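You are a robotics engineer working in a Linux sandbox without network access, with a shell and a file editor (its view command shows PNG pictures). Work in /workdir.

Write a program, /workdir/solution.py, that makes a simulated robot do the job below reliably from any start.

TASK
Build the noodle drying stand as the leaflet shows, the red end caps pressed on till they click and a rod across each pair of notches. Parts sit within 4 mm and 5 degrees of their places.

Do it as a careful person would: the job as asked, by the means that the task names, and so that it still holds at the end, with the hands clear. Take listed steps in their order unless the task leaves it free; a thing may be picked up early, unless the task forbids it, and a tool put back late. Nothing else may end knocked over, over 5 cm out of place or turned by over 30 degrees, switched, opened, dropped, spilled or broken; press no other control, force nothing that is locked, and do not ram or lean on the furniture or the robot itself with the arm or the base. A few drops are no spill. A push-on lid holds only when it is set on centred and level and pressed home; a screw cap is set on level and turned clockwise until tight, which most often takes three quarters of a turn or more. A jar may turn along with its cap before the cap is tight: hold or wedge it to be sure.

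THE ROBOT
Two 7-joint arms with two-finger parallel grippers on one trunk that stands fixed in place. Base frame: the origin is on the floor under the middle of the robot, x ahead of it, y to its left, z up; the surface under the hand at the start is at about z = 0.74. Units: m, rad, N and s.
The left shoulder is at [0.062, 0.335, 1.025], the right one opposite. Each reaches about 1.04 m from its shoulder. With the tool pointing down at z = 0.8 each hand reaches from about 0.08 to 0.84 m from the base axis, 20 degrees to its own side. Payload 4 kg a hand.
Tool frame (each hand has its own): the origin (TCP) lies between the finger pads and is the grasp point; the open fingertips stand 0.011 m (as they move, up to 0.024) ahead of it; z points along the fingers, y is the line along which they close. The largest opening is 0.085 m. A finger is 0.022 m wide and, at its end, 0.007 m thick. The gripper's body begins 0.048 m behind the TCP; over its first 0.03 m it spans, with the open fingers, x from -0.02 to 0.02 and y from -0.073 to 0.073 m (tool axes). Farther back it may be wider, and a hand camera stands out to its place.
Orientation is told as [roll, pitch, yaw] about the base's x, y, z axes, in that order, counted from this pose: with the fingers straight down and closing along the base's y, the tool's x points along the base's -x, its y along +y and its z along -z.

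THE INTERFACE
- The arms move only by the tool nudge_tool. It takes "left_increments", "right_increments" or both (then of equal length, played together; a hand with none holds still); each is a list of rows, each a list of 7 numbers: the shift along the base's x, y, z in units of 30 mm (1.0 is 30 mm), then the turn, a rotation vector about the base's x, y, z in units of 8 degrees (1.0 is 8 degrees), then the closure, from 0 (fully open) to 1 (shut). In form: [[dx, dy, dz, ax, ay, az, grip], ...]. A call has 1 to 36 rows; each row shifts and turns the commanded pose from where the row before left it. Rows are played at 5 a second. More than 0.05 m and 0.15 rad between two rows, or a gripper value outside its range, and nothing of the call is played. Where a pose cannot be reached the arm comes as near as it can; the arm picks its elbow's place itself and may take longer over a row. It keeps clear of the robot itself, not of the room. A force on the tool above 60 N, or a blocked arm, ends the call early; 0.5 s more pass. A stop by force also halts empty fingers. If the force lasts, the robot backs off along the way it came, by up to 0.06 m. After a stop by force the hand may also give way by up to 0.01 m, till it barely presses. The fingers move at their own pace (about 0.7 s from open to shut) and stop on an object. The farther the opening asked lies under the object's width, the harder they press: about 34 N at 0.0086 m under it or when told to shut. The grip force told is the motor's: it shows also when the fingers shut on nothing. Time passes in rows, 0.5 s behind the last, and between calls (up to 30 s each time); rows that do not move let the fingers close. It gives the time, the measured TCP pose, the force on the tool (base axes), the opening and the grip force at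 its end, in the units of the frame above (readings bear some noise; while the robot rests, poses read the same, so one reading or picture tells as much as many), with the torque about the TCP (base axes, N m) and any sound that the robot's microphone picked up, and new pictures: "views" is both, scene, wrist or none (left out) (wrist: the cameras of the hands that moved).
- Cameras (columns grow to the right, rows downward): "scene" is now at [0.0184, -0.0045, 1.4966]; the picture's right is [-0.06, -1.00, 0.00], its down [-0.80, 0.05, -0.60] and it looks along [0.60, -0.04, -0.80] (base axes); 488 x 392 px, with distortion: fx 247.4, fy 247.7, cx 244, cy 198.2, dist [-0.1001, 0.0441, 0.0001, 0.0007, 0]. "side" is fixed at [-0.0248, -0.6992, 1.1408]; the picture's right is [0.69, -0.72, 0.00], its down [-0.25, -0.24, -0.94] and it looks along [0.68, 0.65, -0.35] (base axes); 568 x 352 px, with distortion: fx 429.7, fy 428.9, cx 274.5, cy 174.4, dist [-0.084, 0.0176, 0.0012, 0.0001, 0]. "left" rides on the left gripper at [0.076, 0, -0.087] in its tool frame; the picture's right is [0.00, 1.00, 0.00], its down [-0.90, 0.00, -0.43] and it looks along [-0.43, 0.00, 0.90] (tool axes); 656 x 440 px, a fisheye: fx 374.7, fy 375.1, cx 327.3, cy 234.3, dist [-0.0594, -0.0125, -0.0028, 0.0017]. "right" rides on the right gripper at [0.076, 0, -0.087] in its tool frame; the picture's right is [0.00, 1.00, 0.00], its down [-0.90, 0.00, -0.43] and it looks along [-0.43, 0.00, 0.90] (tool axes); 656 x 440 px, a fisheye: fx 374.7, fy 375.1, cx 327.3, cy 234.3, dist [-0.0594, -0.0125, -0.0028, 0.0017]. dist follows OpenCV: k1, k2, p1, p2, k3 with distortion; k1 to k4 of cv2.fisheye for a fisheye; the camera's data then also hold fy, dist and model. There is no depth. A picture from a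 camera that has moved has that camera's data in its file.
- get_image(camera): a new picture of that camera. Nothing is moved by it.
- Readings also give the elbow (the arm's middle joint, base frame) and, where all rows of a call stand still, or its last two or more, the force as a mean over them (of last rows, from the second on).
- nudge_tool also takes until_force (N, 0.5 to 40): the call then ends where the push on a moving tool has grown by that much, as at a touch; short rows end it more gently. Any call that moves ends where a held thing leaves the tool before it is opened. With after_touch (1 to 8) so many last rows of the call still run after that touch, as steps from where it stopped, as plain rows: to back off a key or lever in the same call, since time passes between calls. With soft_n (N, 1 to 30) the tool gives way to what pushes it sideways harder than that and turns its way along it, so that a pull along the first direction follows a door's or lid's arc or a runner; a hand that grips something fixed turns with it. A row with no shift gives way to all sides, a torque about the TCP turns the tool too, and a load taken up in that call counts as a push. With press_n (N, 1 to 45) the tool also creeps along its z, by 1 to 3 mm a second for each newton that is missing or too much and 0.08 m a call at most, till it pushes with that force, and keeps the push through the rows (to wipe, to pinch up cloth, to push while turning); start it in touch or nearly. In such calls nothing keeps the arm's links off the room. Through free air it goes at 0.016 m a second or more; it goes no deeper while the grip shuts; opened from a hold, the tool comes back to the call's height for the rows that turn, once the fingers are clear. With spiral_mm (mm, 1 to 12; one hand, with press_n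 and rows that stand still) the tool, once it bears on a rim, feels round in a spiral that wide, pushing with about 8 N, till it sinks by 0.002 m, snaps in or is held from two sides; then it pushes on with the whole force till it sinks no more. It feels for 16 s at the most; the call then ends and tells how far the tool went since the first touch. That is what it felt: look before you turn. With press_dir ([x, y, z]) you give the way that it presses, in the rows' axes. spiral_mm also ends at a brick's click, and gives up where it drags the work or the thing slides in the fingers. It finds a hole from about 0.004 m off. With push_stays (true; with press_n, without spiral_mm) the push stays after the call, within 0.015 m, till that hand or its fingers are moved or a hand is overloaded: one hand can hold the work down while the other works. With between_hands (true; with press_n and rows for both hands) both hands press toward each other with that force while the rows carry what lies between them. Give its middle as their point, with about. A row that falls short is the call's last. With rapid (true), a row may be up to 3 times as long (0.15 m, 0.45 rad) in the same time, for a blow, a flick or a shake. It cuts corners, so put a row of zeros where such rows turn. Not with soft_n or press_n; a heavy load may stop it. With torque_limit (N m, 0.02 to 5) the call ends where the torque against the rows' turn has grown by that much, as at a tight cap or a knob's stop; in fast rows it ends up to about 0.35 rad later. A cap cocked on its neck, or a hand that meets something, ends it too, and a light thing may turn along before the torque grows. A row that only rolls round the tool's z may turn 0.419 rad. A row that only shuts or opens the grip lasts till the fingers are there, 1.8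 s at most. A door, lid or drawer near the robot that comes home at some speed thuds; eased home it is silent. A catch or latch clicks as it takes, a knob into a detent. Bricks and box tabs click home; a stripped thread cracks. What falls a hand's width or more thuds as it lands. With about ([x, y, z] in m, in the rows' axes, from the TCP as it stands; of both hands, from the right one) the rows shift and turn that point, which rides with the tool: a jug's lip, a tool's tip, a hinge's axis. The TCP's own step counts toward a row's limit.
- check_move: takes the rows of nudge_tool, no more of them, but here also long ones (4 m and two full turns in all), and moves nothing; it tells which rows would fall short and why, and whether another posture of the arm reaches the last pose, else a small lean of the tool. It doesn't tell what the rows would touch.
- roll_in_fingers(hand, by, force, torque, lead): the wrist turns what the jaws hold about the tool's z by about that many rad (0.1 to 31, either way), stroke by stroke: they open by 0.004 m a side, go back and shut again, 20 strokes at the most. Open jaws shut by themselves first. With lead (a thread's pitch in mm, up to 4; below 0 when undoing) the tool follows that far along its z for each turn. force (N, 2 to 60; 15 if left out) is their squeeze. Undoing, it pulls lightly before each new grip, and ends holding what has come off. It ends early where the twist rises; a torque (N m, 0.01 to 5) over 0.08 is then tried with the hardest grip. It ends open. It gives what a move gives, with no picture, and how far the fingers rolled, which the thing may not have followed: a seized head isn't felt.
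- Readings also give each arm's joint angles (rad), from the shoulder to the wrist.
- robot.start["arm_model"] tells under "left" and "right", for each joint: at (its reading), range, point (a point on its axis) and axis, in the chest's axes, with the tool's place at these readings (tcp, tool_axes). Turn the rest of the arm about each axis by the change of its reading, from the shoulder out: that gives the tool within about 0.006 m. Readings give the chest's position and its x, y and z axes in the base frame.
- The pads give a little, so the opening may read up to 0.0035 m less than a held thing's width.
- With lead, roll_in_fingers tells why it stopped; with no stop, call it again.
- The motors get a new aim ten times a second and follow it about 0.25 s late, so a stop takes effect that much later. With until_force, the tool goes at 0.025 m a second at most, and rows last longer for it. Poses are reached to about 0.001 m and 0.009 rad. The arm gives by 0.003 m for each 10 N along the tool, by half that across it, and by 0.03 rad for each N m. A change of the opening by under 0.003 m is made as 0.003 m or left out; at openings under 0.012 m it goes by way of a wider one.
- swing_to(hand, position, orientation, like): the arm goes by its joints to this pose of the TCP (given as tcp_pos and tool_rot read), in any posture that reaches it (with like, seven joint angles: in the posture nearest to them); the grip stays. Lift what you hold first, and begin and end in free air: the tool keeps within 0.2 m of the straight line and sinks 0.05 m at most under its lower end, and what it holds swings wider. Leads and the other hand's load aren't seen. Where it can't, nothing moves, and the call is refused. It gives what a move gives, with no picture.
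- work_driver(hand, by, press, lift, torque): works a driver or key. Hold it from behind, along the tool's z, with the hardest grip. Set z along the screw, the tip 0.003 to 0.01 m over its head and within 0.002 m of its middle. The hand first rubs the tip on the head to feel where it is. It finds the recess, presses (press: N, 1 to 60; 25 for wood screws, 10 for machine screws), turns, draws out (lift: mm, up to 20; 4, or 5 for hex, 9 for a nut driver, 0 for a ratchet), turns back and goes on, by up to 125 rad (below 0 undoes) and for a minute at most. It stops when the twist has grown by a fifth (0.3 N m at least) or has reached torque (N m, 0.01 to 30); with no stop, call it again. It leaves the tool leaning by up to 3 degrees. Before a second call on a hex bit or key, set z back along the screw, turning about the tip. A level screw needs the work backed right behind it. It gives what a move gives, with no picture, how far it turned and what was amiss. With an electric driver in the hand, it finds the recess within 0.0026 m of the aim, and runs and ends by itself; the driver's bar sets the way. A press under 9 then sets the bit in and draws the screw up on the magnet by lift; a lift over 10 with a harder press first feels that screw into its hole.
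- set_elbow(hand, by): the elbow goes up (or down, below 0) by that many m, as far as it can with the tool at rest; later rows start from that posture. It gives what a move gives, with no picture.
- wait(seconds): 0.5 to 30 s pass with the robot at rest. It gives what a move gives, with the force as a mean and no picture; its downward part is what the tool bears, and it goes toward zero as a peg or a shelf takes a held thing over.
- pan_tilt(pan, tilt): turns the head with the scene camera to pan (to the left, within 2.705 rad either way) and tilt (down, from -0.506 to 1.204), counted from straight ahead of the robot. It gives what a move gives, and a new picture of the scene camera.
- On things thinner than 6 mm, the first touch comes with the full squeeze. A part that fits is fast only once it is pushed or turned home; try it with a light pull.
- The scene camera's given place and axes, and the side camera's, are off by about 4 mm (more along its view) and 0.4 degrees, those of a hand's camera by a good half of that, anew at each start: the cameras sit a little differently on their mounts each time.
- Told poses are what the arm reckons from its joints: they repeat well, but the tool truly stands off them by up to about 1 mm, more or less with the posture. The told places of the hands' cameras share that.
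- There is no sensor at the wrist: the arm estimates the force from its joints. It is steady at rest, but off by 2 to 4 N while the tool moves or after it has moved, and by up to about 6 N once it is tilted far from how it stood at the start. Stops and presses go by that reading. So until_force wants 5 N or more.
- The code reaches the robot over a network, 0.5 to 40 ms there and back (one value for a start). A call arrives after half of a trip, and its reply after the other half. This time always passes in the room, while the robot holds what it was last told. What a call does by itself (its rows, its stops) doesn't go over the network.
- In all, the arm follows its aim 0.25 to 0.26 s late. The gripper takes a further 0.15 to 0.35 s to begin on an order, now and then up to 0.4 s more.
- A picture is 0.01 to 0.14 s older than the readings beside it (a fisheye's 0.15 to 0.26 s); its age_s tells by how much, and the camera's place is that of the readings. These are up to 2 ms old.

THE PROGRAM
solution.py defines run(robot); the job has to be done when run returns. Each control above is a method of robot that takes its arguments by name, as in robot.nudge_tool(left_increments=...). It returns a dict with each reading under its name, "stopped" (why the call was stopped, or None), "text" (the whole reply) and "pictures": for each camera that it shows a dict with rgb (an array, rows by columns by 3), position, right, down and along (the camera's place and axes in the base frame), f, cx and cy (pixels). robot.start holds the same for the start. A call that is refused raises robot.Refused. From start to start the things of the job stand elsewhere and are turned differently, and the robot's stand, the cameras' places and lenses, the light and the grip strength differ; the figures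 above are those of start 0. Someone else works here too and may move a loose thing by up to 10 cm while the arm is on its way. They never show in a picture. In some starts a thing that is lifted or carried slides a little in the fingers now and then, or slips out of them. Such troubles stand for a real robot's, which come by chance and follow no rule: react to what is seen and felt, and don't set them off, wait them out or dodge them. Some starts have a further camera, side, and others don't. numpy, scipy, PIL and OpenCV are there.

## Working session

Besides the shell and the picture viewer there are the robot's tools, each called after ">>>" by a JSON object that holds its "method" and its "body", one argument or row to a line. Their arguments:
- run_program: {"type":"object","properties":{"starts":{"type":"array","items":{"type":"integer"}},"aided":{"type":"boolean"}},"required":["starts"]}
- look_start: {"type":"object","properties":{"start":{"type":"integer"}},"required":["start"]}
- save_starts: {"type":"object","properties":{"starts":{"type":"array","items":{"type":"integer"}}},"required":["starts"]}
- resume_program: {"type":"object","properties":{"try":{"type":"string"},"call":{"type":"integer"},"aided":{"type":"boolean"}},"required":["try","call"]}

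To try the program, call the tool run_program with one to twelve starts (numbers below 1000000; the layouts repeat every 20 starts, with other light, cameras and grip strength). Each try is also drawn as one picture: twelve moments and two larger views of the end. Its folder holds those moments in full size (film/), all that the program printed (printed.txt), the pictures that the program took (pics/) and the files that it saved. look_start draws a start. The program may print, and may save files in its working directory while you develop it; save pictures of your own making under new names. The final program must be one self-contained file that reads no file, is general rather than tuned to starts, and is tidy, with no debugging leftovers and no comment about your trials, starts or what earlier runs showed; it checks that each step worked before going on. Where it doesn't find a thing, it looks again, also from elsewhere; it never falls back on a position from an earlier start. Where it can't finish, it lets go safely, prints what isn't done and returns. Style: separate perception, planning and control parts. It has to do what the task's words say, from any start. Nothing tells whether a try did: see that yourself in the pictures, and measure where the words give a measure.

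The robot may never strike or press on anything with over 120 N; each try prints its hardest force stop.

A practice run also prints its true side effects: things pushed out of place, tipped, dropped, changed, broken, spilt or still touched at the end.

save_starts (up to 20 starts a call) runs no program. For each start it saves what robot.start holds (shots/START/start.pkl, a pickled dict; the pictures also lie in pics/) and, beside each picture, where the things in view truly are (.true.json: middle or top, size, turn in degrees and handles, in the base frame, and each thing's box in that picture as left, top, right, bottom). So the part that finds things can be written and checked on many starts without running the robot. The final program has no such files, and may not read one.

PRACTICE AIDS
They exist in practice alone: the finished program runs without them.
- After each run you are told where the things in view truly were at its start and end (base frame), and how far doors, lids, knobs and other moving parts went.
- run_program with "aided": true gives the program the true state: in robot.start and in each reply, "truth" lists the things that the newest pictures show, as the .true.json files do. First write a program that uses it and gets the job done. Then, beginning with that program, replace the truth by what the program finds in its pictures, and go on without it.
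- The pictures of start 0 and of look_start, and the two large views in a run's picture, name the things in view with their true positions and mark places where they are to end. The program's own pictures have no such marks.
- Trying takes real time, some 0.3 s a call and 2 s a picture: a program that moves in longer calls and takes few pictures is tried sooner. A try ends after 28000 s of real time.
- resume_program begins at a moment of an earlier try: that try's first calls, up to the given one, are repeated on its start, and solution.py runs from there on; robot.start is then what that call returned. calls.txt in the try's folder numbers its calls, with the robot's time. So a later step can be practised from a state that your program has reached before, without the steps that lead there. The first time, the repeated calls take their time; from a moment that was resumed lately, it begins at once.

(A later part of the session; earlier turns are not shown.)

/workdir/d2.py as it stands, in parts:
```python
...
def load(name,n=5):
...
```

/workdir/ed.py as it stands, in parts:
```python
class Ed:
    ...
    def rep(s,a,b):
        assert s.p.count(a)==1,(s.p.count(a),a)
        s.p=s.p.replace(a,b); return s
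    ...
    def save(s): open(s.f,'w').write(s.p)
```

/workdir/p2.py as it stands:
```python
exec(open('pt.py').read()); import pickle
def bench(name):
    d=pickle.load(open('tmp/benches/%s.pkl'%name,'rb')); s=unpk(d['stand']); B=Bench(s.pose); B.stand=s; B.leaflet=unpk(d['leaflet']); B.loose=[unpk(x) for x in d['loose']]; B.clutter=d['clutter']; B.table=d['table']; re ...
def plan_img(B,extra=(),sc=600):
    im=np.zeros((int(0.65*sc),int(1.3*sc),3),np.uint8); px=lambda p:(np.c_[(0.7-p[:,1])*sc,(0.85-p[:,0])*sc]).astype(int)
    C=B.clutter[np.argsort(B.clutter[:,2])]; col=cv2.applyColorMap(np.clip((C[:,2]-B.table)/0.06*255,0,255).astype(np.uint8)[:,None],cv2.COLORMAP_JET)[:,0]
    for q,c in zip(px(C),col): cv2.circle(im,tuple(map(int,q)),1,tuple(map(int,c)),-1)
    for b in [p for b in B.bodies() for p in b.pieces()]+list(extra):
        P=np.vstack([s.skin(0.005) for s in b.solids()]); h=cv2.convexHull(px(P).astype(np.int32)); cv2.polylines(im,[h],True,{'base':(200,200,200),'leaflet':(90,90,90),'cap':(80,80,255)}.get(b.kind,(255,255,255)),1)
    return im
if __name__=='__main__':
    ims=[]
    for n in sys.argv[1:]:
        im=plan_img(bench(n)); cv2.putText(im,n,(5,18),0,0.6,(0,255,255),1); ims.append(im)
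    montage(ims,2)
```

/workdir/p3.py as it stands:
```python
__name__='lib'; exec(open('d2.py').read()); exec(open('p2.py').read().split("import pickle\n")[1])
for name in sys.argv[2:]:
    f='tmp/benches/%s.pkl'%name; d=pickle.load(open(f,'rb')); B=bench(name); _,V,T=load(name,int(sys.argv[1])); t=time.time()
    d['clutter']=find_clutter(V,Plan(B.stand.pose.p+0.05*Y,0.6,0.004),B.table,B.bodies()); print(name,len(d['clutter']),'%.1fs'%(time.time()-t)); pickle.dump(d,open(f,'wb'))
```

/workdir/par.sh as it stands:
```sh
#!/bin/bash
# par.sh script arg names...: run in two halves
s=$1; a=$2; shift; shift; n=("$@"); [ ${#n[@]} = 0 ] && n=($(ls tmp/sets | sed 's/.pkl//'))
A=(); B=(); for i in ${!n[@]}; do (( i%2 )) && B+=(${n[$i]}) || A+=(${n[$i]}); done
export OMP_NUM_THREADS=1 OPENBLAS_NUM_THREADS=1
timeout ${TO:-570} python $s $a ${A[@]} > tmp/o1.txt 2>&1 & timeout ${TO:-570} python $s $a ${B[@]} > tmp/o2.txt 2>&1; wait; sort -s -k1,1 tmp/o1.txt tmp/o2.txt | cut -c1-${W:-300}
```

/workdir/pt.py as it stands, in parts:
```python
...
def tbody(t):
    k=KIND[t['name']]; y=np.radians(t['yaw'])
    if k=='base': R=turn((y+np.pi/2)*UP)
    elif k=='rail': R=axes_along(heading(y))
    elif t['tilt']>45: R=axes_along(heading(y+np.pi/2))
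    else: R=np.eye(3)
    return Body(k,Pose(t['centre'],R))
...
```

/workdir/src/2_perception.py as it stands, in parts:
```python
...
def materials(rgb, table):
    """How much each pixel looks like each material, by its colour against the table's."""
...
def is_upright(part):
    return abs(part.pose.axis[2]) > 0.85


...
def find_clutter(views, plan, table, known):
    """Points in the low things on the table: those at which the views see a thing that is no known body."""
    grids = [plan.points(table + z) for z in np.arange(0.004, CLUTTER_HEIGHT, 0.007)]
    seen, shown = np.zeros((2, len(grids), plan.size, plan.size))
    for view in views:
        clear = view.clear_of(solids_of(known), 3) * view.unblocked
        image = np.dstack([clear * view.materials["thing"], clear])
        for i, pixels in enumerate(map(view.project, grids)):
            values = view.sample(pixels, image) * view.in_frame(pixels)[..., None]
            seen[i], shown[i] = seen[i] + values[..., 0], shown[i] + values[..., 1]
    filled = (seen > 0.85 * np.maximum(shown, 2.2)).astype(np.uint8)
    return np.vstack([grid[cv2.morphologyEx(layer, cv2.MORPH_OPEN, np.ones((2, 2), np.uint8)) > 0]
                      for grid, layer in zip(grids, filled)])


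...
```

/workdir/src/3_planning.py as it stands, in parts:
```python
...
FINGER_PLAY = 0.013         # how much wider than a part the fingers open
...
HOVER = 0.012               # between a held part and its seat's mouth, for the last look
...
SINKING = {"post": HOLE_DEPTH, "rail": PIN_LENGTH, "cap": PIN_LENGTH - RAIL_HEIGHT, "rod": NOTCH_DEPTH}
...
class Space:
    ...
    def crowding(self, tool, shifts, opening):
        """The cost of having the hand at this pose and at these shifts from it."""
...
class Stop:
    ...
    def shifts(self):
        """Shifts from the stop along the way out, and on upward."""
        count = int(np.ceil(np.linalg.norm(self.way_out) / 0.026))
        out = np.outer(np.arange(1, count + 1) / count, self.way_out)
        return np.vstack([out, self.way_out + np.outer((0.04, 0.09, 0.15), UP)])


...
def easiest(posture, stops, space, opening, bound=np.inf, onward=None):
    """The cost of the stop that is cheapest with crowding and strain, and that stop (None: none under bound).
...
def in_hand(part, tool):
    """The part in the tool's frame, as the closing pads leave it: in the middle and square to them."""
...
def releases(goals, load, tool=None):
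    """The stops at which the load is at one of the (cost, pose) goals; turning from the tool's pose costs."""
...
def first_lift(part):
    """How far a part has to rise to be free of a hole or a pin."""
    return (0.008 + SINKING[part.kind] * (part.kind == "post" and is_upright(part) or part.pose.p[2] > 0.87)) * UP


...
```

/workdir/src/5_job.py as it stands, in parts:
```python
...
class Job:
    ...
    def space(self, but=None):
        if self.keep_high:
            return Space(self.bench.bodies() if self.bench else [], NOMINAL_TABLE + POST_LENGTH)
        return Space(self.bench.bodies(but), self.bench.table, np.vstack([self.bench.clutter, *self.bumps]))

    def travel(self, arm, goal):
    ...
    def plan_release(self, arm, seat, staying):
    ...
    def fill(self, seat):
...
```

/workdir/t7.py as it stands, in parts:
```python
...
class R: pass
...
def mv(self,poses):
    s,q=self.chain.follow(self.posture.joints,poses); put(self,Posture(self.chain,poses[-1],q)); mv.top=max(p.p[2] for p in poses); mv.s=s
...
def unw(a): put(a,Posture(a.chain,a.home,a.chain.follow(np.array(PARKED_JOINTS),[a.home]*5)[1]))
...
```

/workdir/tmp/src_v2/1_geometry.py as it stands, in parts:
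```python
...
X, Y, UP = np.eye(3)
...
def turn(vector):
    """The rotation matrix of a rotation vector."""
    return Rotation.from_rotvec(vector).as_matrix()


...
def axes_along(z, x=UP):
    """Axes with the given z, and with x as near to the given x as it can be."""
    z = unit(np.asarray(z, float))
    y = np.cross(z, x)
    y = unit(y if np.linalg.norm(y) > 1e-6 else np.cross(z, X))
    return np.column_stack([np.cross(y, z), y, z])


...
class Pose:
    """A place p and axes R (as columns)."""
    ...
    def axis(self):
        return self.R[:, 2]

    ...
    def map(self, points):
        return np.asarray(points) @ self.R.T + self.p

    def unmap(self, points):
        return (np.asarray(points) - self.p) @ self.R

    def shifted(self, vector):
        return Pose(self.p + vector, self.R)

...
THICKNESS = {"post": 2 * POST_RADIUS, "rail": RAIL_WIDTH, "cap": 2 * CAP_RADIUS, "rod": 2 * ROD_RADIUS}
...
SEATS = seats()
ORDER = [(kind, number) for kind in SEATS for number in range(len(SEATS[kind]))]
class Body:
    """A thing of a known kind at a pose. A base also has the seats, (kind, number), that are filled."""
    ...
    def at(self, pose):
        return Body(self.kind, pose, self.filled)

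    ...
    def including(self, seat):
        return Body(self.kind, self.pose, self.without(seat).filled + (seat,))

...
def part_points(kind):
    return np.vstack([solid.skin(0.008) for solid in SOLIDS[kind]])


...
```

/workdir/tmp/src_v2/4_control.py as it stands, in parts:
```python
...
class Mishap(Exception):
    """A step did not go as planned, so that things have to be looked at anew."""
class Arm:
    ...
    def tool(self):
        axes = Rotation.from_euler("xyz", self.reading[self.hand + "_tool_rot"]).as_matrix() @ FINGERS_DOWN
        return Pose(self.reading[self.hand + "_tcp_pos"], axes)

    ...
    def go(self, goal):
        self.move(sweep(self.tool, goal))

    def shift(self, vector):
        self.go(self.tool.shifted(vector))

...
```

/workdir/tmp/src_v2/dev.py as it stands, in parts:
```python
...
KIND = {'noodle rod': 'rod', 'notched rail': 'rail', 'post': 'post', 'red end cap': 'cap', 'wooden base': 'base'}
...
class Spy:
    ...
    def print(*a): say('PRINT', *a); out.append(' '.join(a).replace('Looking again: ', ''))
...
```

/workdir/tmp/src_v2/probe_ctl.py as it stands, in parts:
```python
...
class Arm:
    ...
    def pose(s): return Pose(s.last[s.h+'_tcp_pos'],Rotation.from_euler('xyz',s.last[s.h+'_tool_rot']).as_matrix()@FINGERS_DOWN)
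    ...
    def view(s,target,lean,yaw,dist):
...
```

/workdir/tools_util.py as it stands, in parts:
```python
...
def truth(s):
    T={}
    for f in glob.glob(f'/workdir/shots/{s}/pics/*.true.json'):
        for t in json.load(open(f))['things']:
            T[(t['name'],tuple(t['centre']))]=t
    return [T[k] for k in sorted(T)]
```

View /workdir/tmp/a.png

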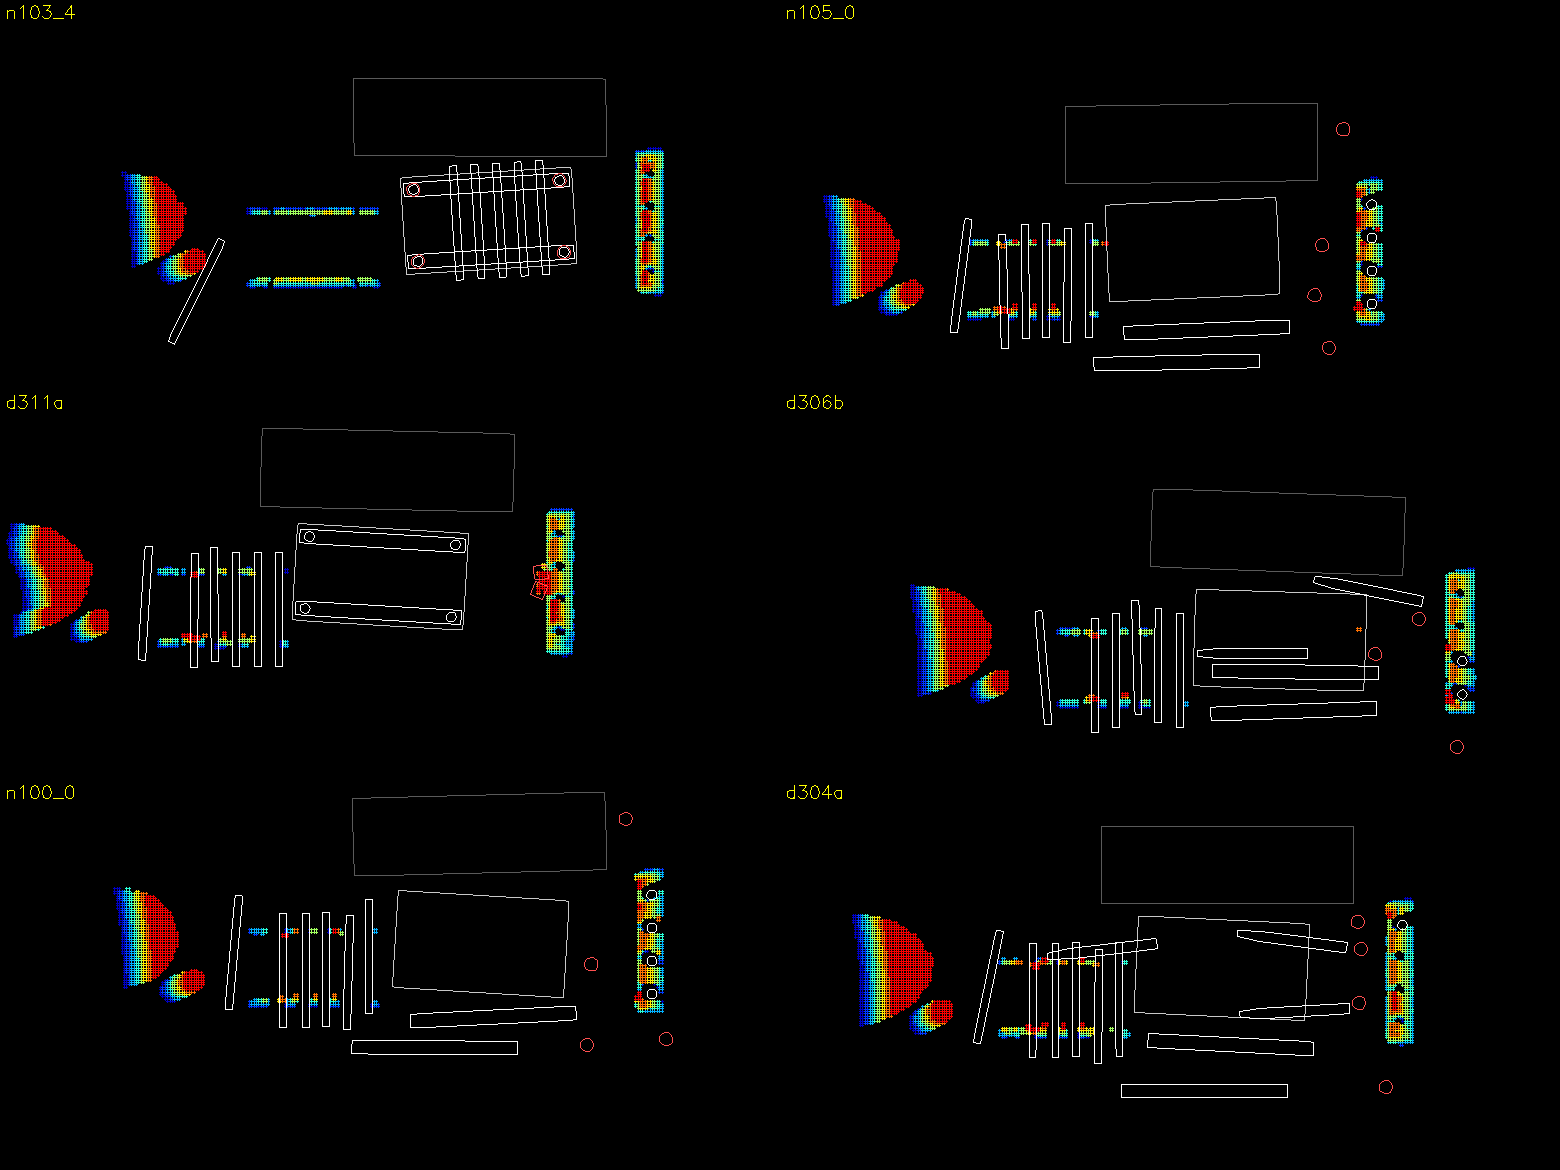

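```bash
cd /workdir; python - <<'E'
from ed import Ed
e=Ed('src/2_perception.py')
e.rep('''image = np.dstack([clear * view.materials["thing"], clear])''','''image = np.dstack([clear * view.materials["thing"], 0.85 * clear + 0.15 * view.unblocked])''')
e.save()
E
./par.sh p3.py 5 >/dev/null
cat > p4.py <<'E'
# offline planning for each fallen part: p4.py x names...
__name__='lib'; exec(open('t7.py').read()); exec(open('p2.py').read().split("import pickle\n")[1]); import pickle,re,tools_util
def job(name):
    lay=int(re.search(r'\d+',name).group())%20; rb=R(); rb.start=load(lay); J=Job(rb); J.bench=bench(name); J.keep_high=False
    pts=[tbody(t) for t in tools_util.truth(lay) if t['name'] in KIND]
    J.bench.area=Delaunay(np.vstack([p.pose.map(part_points(p.kind))[::7,:2] for p in pts]))
    for a in J.arms: unw(a)
    return J,pts
class Done(Exception): pass
def emulate(J,part,seat,out):
    box=[part]
    def pick(arm,p,stop):
        op=THICKNESS[p.kind]+FINGER_PLAY; c=J.space(p).crowding(stop.tool,stop.shifts(),op); loc=p.pose.unmap(stop.tool.p)[2]
        out.append('pick %s z%.3f lean%.1f c%.1f+%.1f'%(arm.hand[0],loc,np.arccos(-stop.tool.axis[2]),stop.cost,c)); arm.opening=op
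        J.travel(arm,stop.entry); arm.go(stop.tool); J.bench.loose.remove(p); arm.load=in_hand(p,arm.tool); arm.opening=0; J.origin=(p,stop); arm.shift(first_lift(p)+stop.way_out)
    def place(arm,seat):
        rel=J.plan_release(arm,seat,False); c=J.space().crowding(rel.tool,rel.shifts(),THICKNESS[seat[0]]+FINGER_PLAY); J.travel(arm,rel.tool.shifted((SINKING[seat[0]]+HOVER)*UP))
        out.append('PLACE lean%.1f +%.1f s%.1f'%(np.arccos(-rel.tool.axis[2]),c,mv.s)); raise Done
    def set_down(arm,goals):
        stop=easiest(arm.posture,releases(goals,arm.load),J.space(),THICKNESS[arm.load.kind]+FINGER_PLAY)[1]
        if stop is None: out.append('NOPLACE'); raise Done
        J.travel(arm,stop.tool.shifted(0.035*UP)); P=stop.tool@arm.load.pose; k=arm.load.kind
        if k=='rail':
            Rs=[axes_along(P.axis*(1,1,0))@turn(q*np.pi/2*UP) for q in range(4)]; P=Pose((*P.p[:2],J.bench.table+0.0105),max(Rs,key=lambda R:R[:,0]@P.R[:,0]))
        box[0]=Body(k,P); J.bench.loose.append(box[0]); arm.load=None; arm.shift(stop.way_out); out.append('lay %s up%.1f lean%.1f'%(np.round(P.p[:2],2).tolist(),P.R[2,0] if k=='rail' else P.axis[2],np.arccos(-stop.tool.axis[2])))
    def press(force,shift=0):
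        J.bench.loose.remove(box[0]); box[0]=box[0].at(box[0].pose.shifted(shift)); J.bench.loose.append(box[0]); out.append('drag %s'%np.round(shift[:2],2).tolist())
    def stock(*a):
        for a in J.arms: unw(a)
        J.active=None
    J.pick,J.place,J.set_down,J.take_stock=pick,place,set_down,stock
    for a in J.arms: a.press=press; a.grip=lambda o,a=a:setattr(a,'opening',o); a.feel=lambda g,f=0,a=a:a.go(g)
    try:
        for _ in range(7):
            J.bench.is_in_the_way=lambda p:p is box[0]
            real=J.choose
            def choose(parts,g,b):
                if any(p is not box[0] for p in parts): raise Mishap('NONE')
                return Job.choose(J,parts,g,b)
            J.choose=choose; J.fill(seat)
        out.append('LOOP')
    except Done: pass
    except Mishap as m: out.append('FAIL '+str(m)[:20])
def cases(name):
    J,pts=job(name)
    for i,p in enumerate(J.bench.loose):
        if any(q.kind==p.kind and np.linalg.norm(q.pose.p-p.pose.p)<0.004 for q in pts): continue
        if p.kind=='post' and is_upright(p) or p.kind=='rod' and abs(p.pose.p[2]-0.758)<0.003: continue
        yield i,p
def runcase(name,i):
    J,_=job(name); B=J.bench; p=B.loose[i]; K=list(SEATS); before=K[:K.index(p.kind)]
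    for s in ORDER:
        if s[0] in before: B.stand=B.stand.including(s)
    B.loose=[q for q in B.loose if q.kind not in before]; seat=[s for s in ORDER if s[0]==p.kind and s not in B.stand.filled][0]
    out=[]; t=time.time(); emulate(J,p,seat,out); l=B.stand.pose.unmap(p.pose.p)
    print(name,i,p.kind,np.round(l,3).tolist(),'up%.1f'%(p.pose.R[2,0] if p.kind=='rail' else p.pose.axis[2]),'%.0fs'%(time.time()-t),' | '.join(out),flush=True)
if sys.argv[1]!='lib':
  for name in sys.argv[2:]:
    if ':' in name: runcase(name.split(':')[0],int(name.split(':')[1])); continue
    for i,p in cases(name): runcase(name,i)
E
W=260 ./par.sh p4.py x d300b d302b d304a d306c d309b d311c d313c d317b n100_2 n103_4 n6_14
```

```text
d300b 0 rail [-0.211, 0.064, -0.004] up0.0 44s FAIL no rail was found th
d300b 3 rod [-0.057, 0.234, 0.007] up0.0 0s pick l z-0.012 lean0.0 c0.0+0.0 | PLACE lean0.3 +0.0 s0.1
d300b 4 rod [-0.044, 0.162, 0.0] up0.1 11s pick l z0.095 lean0.4 c2.6+5.2 | PLACE lean0.4 +1.4 s0.0
d300b 5 rod [0.014, 0.016, 0.021] up0.0 7s FAIL NONE
d300b 6 rod [-0.043, 0.062, 0.021] up-0.0 6s pick l z0.102 lean1.1 c5.8+0.0 | PLACE lean1.1 +0.2 s0.5
d300b 7 cap [0.205, -0.216, -0.004] up1.0 2s pick r z0.015 lean0.8 c3.1+2.0 | PLACE lean0.8 +0.6 s0.0
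d300b 8 cap [-0.101, 0.088, -0.005] up0.0 5s drag [-0.02, 0.02] | pick l z-0.010 lean0.5 c2.3+2.0 | lay [0.41, -0.01] up-0.0 lean0.5 | pick l z0.004 lean0.3 c0.5+0.0 | PLACE lean1.3 +0.6 s0.0
d300b 9 cap [0.107, -0.245, -0.004] up0.0 5s drag [-0.01, 0.05] | pick r z0.010 lean0.5 c1.3+3.2 | PLACE lean1.1 +1.4 s0.0
d300b 10 cap [-0.122, -0.251, -0.004] up-0.0 3s drag [0.02, 0.03] | pick r z0.012 lean0.8 c1.7+5.0 | PLACE lean0.8 +0.6 s0.0
d302b 0 rail [-0.139, -0.045, -0.007] up1.0 3s drag [0.01, 0.03] | pick r z0.076 lean0.3 c1.7+1.0 | PLACE lean0.3 +0.0 s0.0
d302b 1 rail [-0.179, -0.016, -0.007] up1.0 2s pick l z0.124 lean1.1 c4.8+8.8 | PLACE lean1.1 +0.0 s0.3
d302b 7 rod [-0.017, 0.032, 0.019] up0.0 8s FAIL NONE
d302b 10 cap [0.02, -0.229, -0.006] up1.0 19s pick r z0.016 lean0.3 c0.5+0.1 | lay [0.52, -0.23] up1.0 lean0.3 | pick l z0.016 lean0.3 c0.5+0.0 | PLACE lean0.2 +0.5 s0.0
d302b 12 post [0.02, -0.177, 0.013] up0.2 5s pick r z-0.002 lean0.5 c2.1+0.0 | PLACE lean0.8 +0.0 s0.0
d304a 9 cap [-0.185, -0.282, -0.003] up1.0 7s pick r z0.016 lean0.3 c0.5+0.0 | PLACE lean0.3 +0.5 s0.0
d304a 13 post [-0.066, -0.125, 0.023] up0.0 6s pick r z-0.031 lean0.8 c3.4+0.0 | PLACE lean0.8 +1.0 s0.0
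d304a 14 post [0.052, -0.115, 0.023] up0.0 6s pick r z-0.031 lean0.8 c3.4+0.2 | PLACE lean0.8 +1.0 s0.0
d304a 15 post [0.021, 0.201, 0.02] up-0.1 7s pick l z-0.002 lean0.8 c3.0+0.1 | PLACE lean0.8 +0.0 s0.0
d306c 1 rail [-0.052, -0.028, 0.025] up-1.0 6s FAIL NONE
d306c 2 rod [-0.029, 0.189, 0.011] up-0.0 29s FAIL NONE
d306c 5 rod [-0.035, 0.179, 0.008] up0.0 30s FAIL NONE
d306c 8 cap [0.042, -0.231, -0.004] up1.0 0s pick r z0.017 lean0.0 c0.0+0.0 | PLACE lean0.0 +0.3 s0.0
d306c 9 cap [-0.018, -0.16, -0.004] up-1.0 23s drag [-0.02, -0.03] | pick r z-0.015 lean0.8 c2.1+3.1 | lay [0.39, -0.32] up-0.0 lean0.8 | pick r z-0.004 lean0.3 c0.5+0.1 | lay [0.44, -0.32] up0.0 lean0.3 | pick r z0.000 lean0.0 c0.0+0.2 | lay [0.44, -0.32] up-
d306c 10 cap [-0.167, -0.297, -0.004] up1.0 4s pick r z0.018 lean0.5 c1.3+0.2 | PLACE lean0.5 +0.4 s0.0
d306c 13 post [-0.018, 0.045, 0.024] up-0.0 4s FAIL NONE
d306c 14 post [0.088, -0.145, -0.007] up0.0 9s pick r z-0.050 lean0.5 c2.2+0.7 | lay [0.27, -0.11] up-0.0 lean0.5 | pick l z0.046 lean0.3 c0.6+0.1 | PLACE lean1.3 +0.0 s0.0
d309b 0 rail [-0.162, -0.009, -0.004] up-0.0 10s drag [0.03, 0.0] | FAIL NONE
d309b 1 rail [-0.194, -0.093, -0.005] up1.0 0s pick l z-0.072 lean0.0 c1.7+0.3 | PLACE lean0.0 +0.0 s0.0
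d309b 8 cap [-0.077, -0.239, -0.004] up1.0 1s pick r z0.017 lean0.0 c0.0+1.4 | PLACE lean0.0 +0.3 s0.1
d309b 9 cap [0.075, -0.208, -0.004] up-1.0 25s pick r z-0.015 lean0.8 c2.1+4.7 | lay [0.56, -0.23] up-0.0 lean0.8 | pick r z-0.004 lean0.3 c0.5+0.1 | lay [0.61, -0.25] up0.0 lean0.3 | pick r z-0.004 lean0.3 c0.5+0.0 | lay [0.61, -0.25] up0.0 lean0.3 | pick r z
d309b 11 cap [-0.149, -0.276, -0.004] up1.0 3s pick r z0.016 lean0.3 c0.5+0.4 | PLACE lean0.3 +0.5 s0.0
d309b 13 post [0.04, 0.208, 0.005] up-0.2 8s pick l z0.042 lean0.3 c0.8+0.5 | PLACE lean1.5 +0.0 s0.3
d309b 14 post [-0.184, -0.298, 0.005] up-0.2 13s pick l z0.047 lean0.8 c1.7+0.0 | PLACE lean1.0 +0.0 s0.0
d309b 15 post [-0.057, 0.106, 0.022] up0.0 4s pick l z0.048 lean0.5 c1.0+1.2 | PLACE lean1.1 +0.0 s0.0
d311c 3 rod [-0.023, 0.116, 0.021] up0.0 3s pick l z0.092 lean0.3 c2.5+1.2 | PLACE lean0.6 +1.4 s0.0
d311c 4 rod [-0.014, 0.018, 0.159] up0.0 0s pick l z0.012 lean0.0 c0.0+0.0 | PLACE lean0.0 +0.0 s0.0
d311c 5 cap [0.022, -0.267, -0.004] up0.0 5s drag [0.04, 0.04] | pick l z0.005 lean0.3 c1.1+3.8 | PLACE lean1.3 +0.6 s0.3
d311c 6 cap [-0.007, -0.266, -0.004] up-0.0 4s drag [0.0, 0.05] | pick l z0.004 lean0.3 c0.5+1.5 | PLACE lean1.3 +0.6 s0.0
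d313c 5 rod [-0.008, 0.09, 0.158] up0.0 0s pick l z0.012 lean0.0 c0.0+0.0 | PLACE lean0.3 +0.0 s0.0
d313c 6 cap [-0.084, -0.204, -0.004] up-0.0 12s pick r z-0.000 lean0.0 c0.0+0.0 | lay [0.54, -0.23] up-0.0 lean0.0 | pick r z-0.000 lean0.0 c0.0+0.0 | lay [0.54, -0.23] up0.0 lean0.0 | pick r z0.000 lean0.0 c0.0+0.0 | lay [0.54, -0.23] up-0.0 lean0.0 | pick r 
d313c 7 cap [0.049, -0.234, -0.003] up1.0 3s pick r z0.020 lean0.3 c0.9+0.3 | PLACE lean0.2 +1.2 s0.2
d313c 8 cap [0.077, -0.156, -0.004] up0.0 16s drag [-0.07, -0.04] | pick r z-0.008 lean0.5 c0.9+0.3 | lay [0.61, -0.19] up0.0 lean0.5 | pick r z-0.008 lean0.5 c0.9+0.2 | lay [0.61, -0.19] up-0.0 lean0.5 | pick r z-0.008 lean0.5 c0.9+0.2 | lay [0.61, -0.19] up-
d313c 9 cap [-0.195, -0.2, -0.003] up1.0 14s pick l z0.017 lean0.0 c0.0+0.0 | PLACE lean0.0 +0.3 s0.0
d317b 0 rail [-0.17, -0.043, -0.004] up-0.0 33s drag [-0.01, 0.05] | drag [0.0, 0.03] | FAIL NONE
d317b 7 rod [0.017, 0.002, 0.028] up-0.1 19s FAIL NONE
d317b 8 cap [0.04, -0.201, -0.005] up0.0 2s pick r z0.010 lean0.5 c1.3+0.2 | PLACE lean1.1 +1.4 s0.8
d317b 9 cap [-0.099, 0.111, -0.004] up1.0 3s pick l z0.018 lean0.5 c1.3+0.2 | PLACE lean0.5 +0.4 s0.0
d317b 10 cap [-0.137, -0.152, -0.004] up1.0 3s pick r z0.017 lean0.0 c0.0+0.0 | PLACE lean0.0 +0.3 s0.7
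d317b 11 post [0.06, -0.066, 0.023] up0.0 12s FAIL no post was found th
n100_2 0 rail [-0.155, 0.041, -0.005] up-1.0 39s FAIL no rail was found th
n100_2 9 cap [-0.14, -0.318, -0.004] up1.0 9s pick r z0.016 lean0.3 c0.5+0.0 | PLACE lean0.3 +0.5 s0.0
n103_4 0 rod [-0.087, 0.494, -0.007] up0.0 1s pick l z-0.018 lean0.3 c1.3+0.4 | PLACE lean0.4 +0.3 s0.0
n6_14 0 rail [-0.204, 0.037, -0.004] up1.0 0s pick l z0.000 lean0.0 c0.1+0.0 | PLACE lean0.0 +0.0 s0.0
n6_14 11 cap [-0.177, -0.284, -0.004] up1.0 4s pick r z0.017 lean0.5 c0.9+0.3 | PLACE lean0.5 +0.5 s0.2
n6_14 12 post [0.093, -0.049, -0.007] up0.0 4s FAIL no post was found th
```

```bash
cd /workdir; grep -n -E "PRINT|DRAG|SURVEY|PICK .* rail" runs/015_start100/full.txt | cut -c1-260 | head -20; grep -n -B12 -m1 DRAGGED runs/015_start100/full.txt | cut -c1-200; python - <<'E'
import pickle,numpy as np
for r in ('015_start100','015_start101'):
    L=pickle.load(open('runs/%s/log.pkl'%r,'rb')); last=None
    for i,l in enumerate(L):
        s=[(np.round(t['centre'],3).tolist(),t['yaw'],t['tilt']) for t in l['truth'] or [] if t['name']=='notched rail' and t['centre'][2]<0.8]
        if s and s!=last: print(r,i,l['tag'],s); last=s
E
```

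```text
25:  69.8 c44 SURVEY 10.9s [5, 6, 7, 8, 9, 15, 16, 17, 18, 19] filled 0 lacking [0, 0, 0, 0] [('post', [0.548, -0.387, 0.83], 1.0), ('post', [0.493, -0.387, 0.83], 1.0), ('post', [0.603, -0.386, 0.83], 1.0), ('post', [0.658, -0.386, 0.83], 1.0)]
97: 177.0 c102 PICK right rail [0.455, -0.122, 0.749] [-0.049, 0.999, -0.0] at [0.455, -0.122, 0.767] lean [0.0, -0.0] yaw -1.5 out [-0.0, -0.0, 0.05] q [0.2, 0.5, -0.1, 1.6, 0.1, 1.1, 0.2]
114: 199.5 c117 PICK right rail [0.404, -0.025, 0.749] [0.006, 1.0, -0.0] at [0.404, -0.025, 0.767] lean [0.0, 0.0] yaw -1.6 out [0.0, -0.0, 0.05] q [0.2, 0.8, -0.3, 0.9, 0.2, 1.5, 1.0]
120: 209.7 c124 PRINT Looking again: a rail slipped out of the fingers.
138: 253.9 c148 SURVEY 8.4s [36, 37, 38, 39, 40, 41, 42, 43, 44, 45] filled 5 lacking [0, 0, 0, 0] [('rail', [0.462, -0.027, 0.749], 0.0)]
145: 281.6 c155 DRAGGED True
146: 281.6 c155 PRINT Looking again: a rail had to be drawn clear.
164: 325.2 c178 SURVEY 6.5s [46, 47, 48, 49, 50, 51, 52, 53, 54, 55] filled 5 lacking [0, 0, 0, 0] [('rail', [0.424, -0.051, 0.749], 0.0)]
178: 358.8 c192 SURVEY 9.2s [46, 47, 48, 49, 50, 51, 52, 53, 54, 55, 56, 57, 58, 59, 60, 61, 62] filled 5 lacking [0, 0, 0, 0] [('rail', [0.424, -0.051, 0.749], -0.0)]
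192: 399.5 c207 SURVEY 12.7s [46, 47, 48, 49, 50, 51, 52, 53, 54, 55, 56, 57, 58, 59, 60, 61, 62, 63, 64, 65, 66, 67, 68, 69] filled 5 lacking [0, 0, 0, 0] [('rail', [0.424, -0.051, 0.749], -0.0)]
199: 433.9 c214 DRAGGED True
200: 433.9 c214 PRINT Looking again: a rail had to be drawn clear.
201: 433.9 c214 PRINT Giving up: too many things went wrong.
203: 440.6 c216 PRINT Not done: rail 2, cap 1, cap 2, cap 3, cap 4, rod 1, rod 2, rod 3, rod 4, rod 5, rod 6.
133- 253.9 c148   check_seat post 0.85 0.72 n279 [-0.4, 0.5, 0.1] rot 0.4 
134- 253.9 c148   check_seat post 0.96 0.87 n572 [0.1, 0.4, -0.5] rot 0.1 
135- 253.9 c148   check_seat post 0.84 0.82 n274 [-0.1, -0.1, 0.3] rot 0.2 
136- 253.9 c148   check_seat post 0.94 0.73 n549 [-0.0, -1.0, 1.3] rot 0.2 
137- 253.9 c148   check_seat rail 0.86 0.60 n573 [0.7, -0.8, -0.6] rot 1.0 
138- 253.9 c148 SURVEY 8.4s [36, 37, 38, 39, 40, 41, 42, 43, 44, 45] filled 5 lacking [0, 0, 0, 0] [('rail', [0.462, -0.027, 0.749], 0.0)]
139- 253.9 c148   choose 0.0s
140- 253.9 c148   choose 0.0s
141- 253.9 c148   choose 0.6s
142- 253.9 c148   choose 3.4s
143- 274.4 c152     left 4 [0.4618, -0.0265, 0.784] F [0.4, -0.1, 0.9] w 0.0 stopped in row 4 (left hand): the force on the tool changed by as much 
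144- 279.7 c153     left 24 [0.423, -0.0517, 0.7839] F [1.3, 2.3, 7.8] w 0.0  
145: 281.6 c155 DRAGGED True
015_start100 0 survey [([0.455, -0.122, 0.75], -87.0, 0), ([0.403, -0.025, 0.75], -90.0, 0)]
015_start100 33 hover rail0 [([0.403, -0.025, 0.75], -90.0, 0)]
015_start100 36 survey [([0.461, -0.027, 0.75], -86.0, 180)]
015_start100 46 survey [([0.424, -0.051, 0.75], -87.0, 180)]
015_start101 0 survey [([0.457, -0.049, 0.75], -89.0, 0), ([0.39, -0.083, 0.75], -90.0, 0)]
015_start101 35 hover rail0 [([0.457, -0.049, 0.75], -89.0, 0)]
015_start101 38 survey [([0.471, -0.047, 0.75], -96.0, 0)]
015_start101 48 survey [([0.444, -0.048, 0.75], -100.0, 0)]
```

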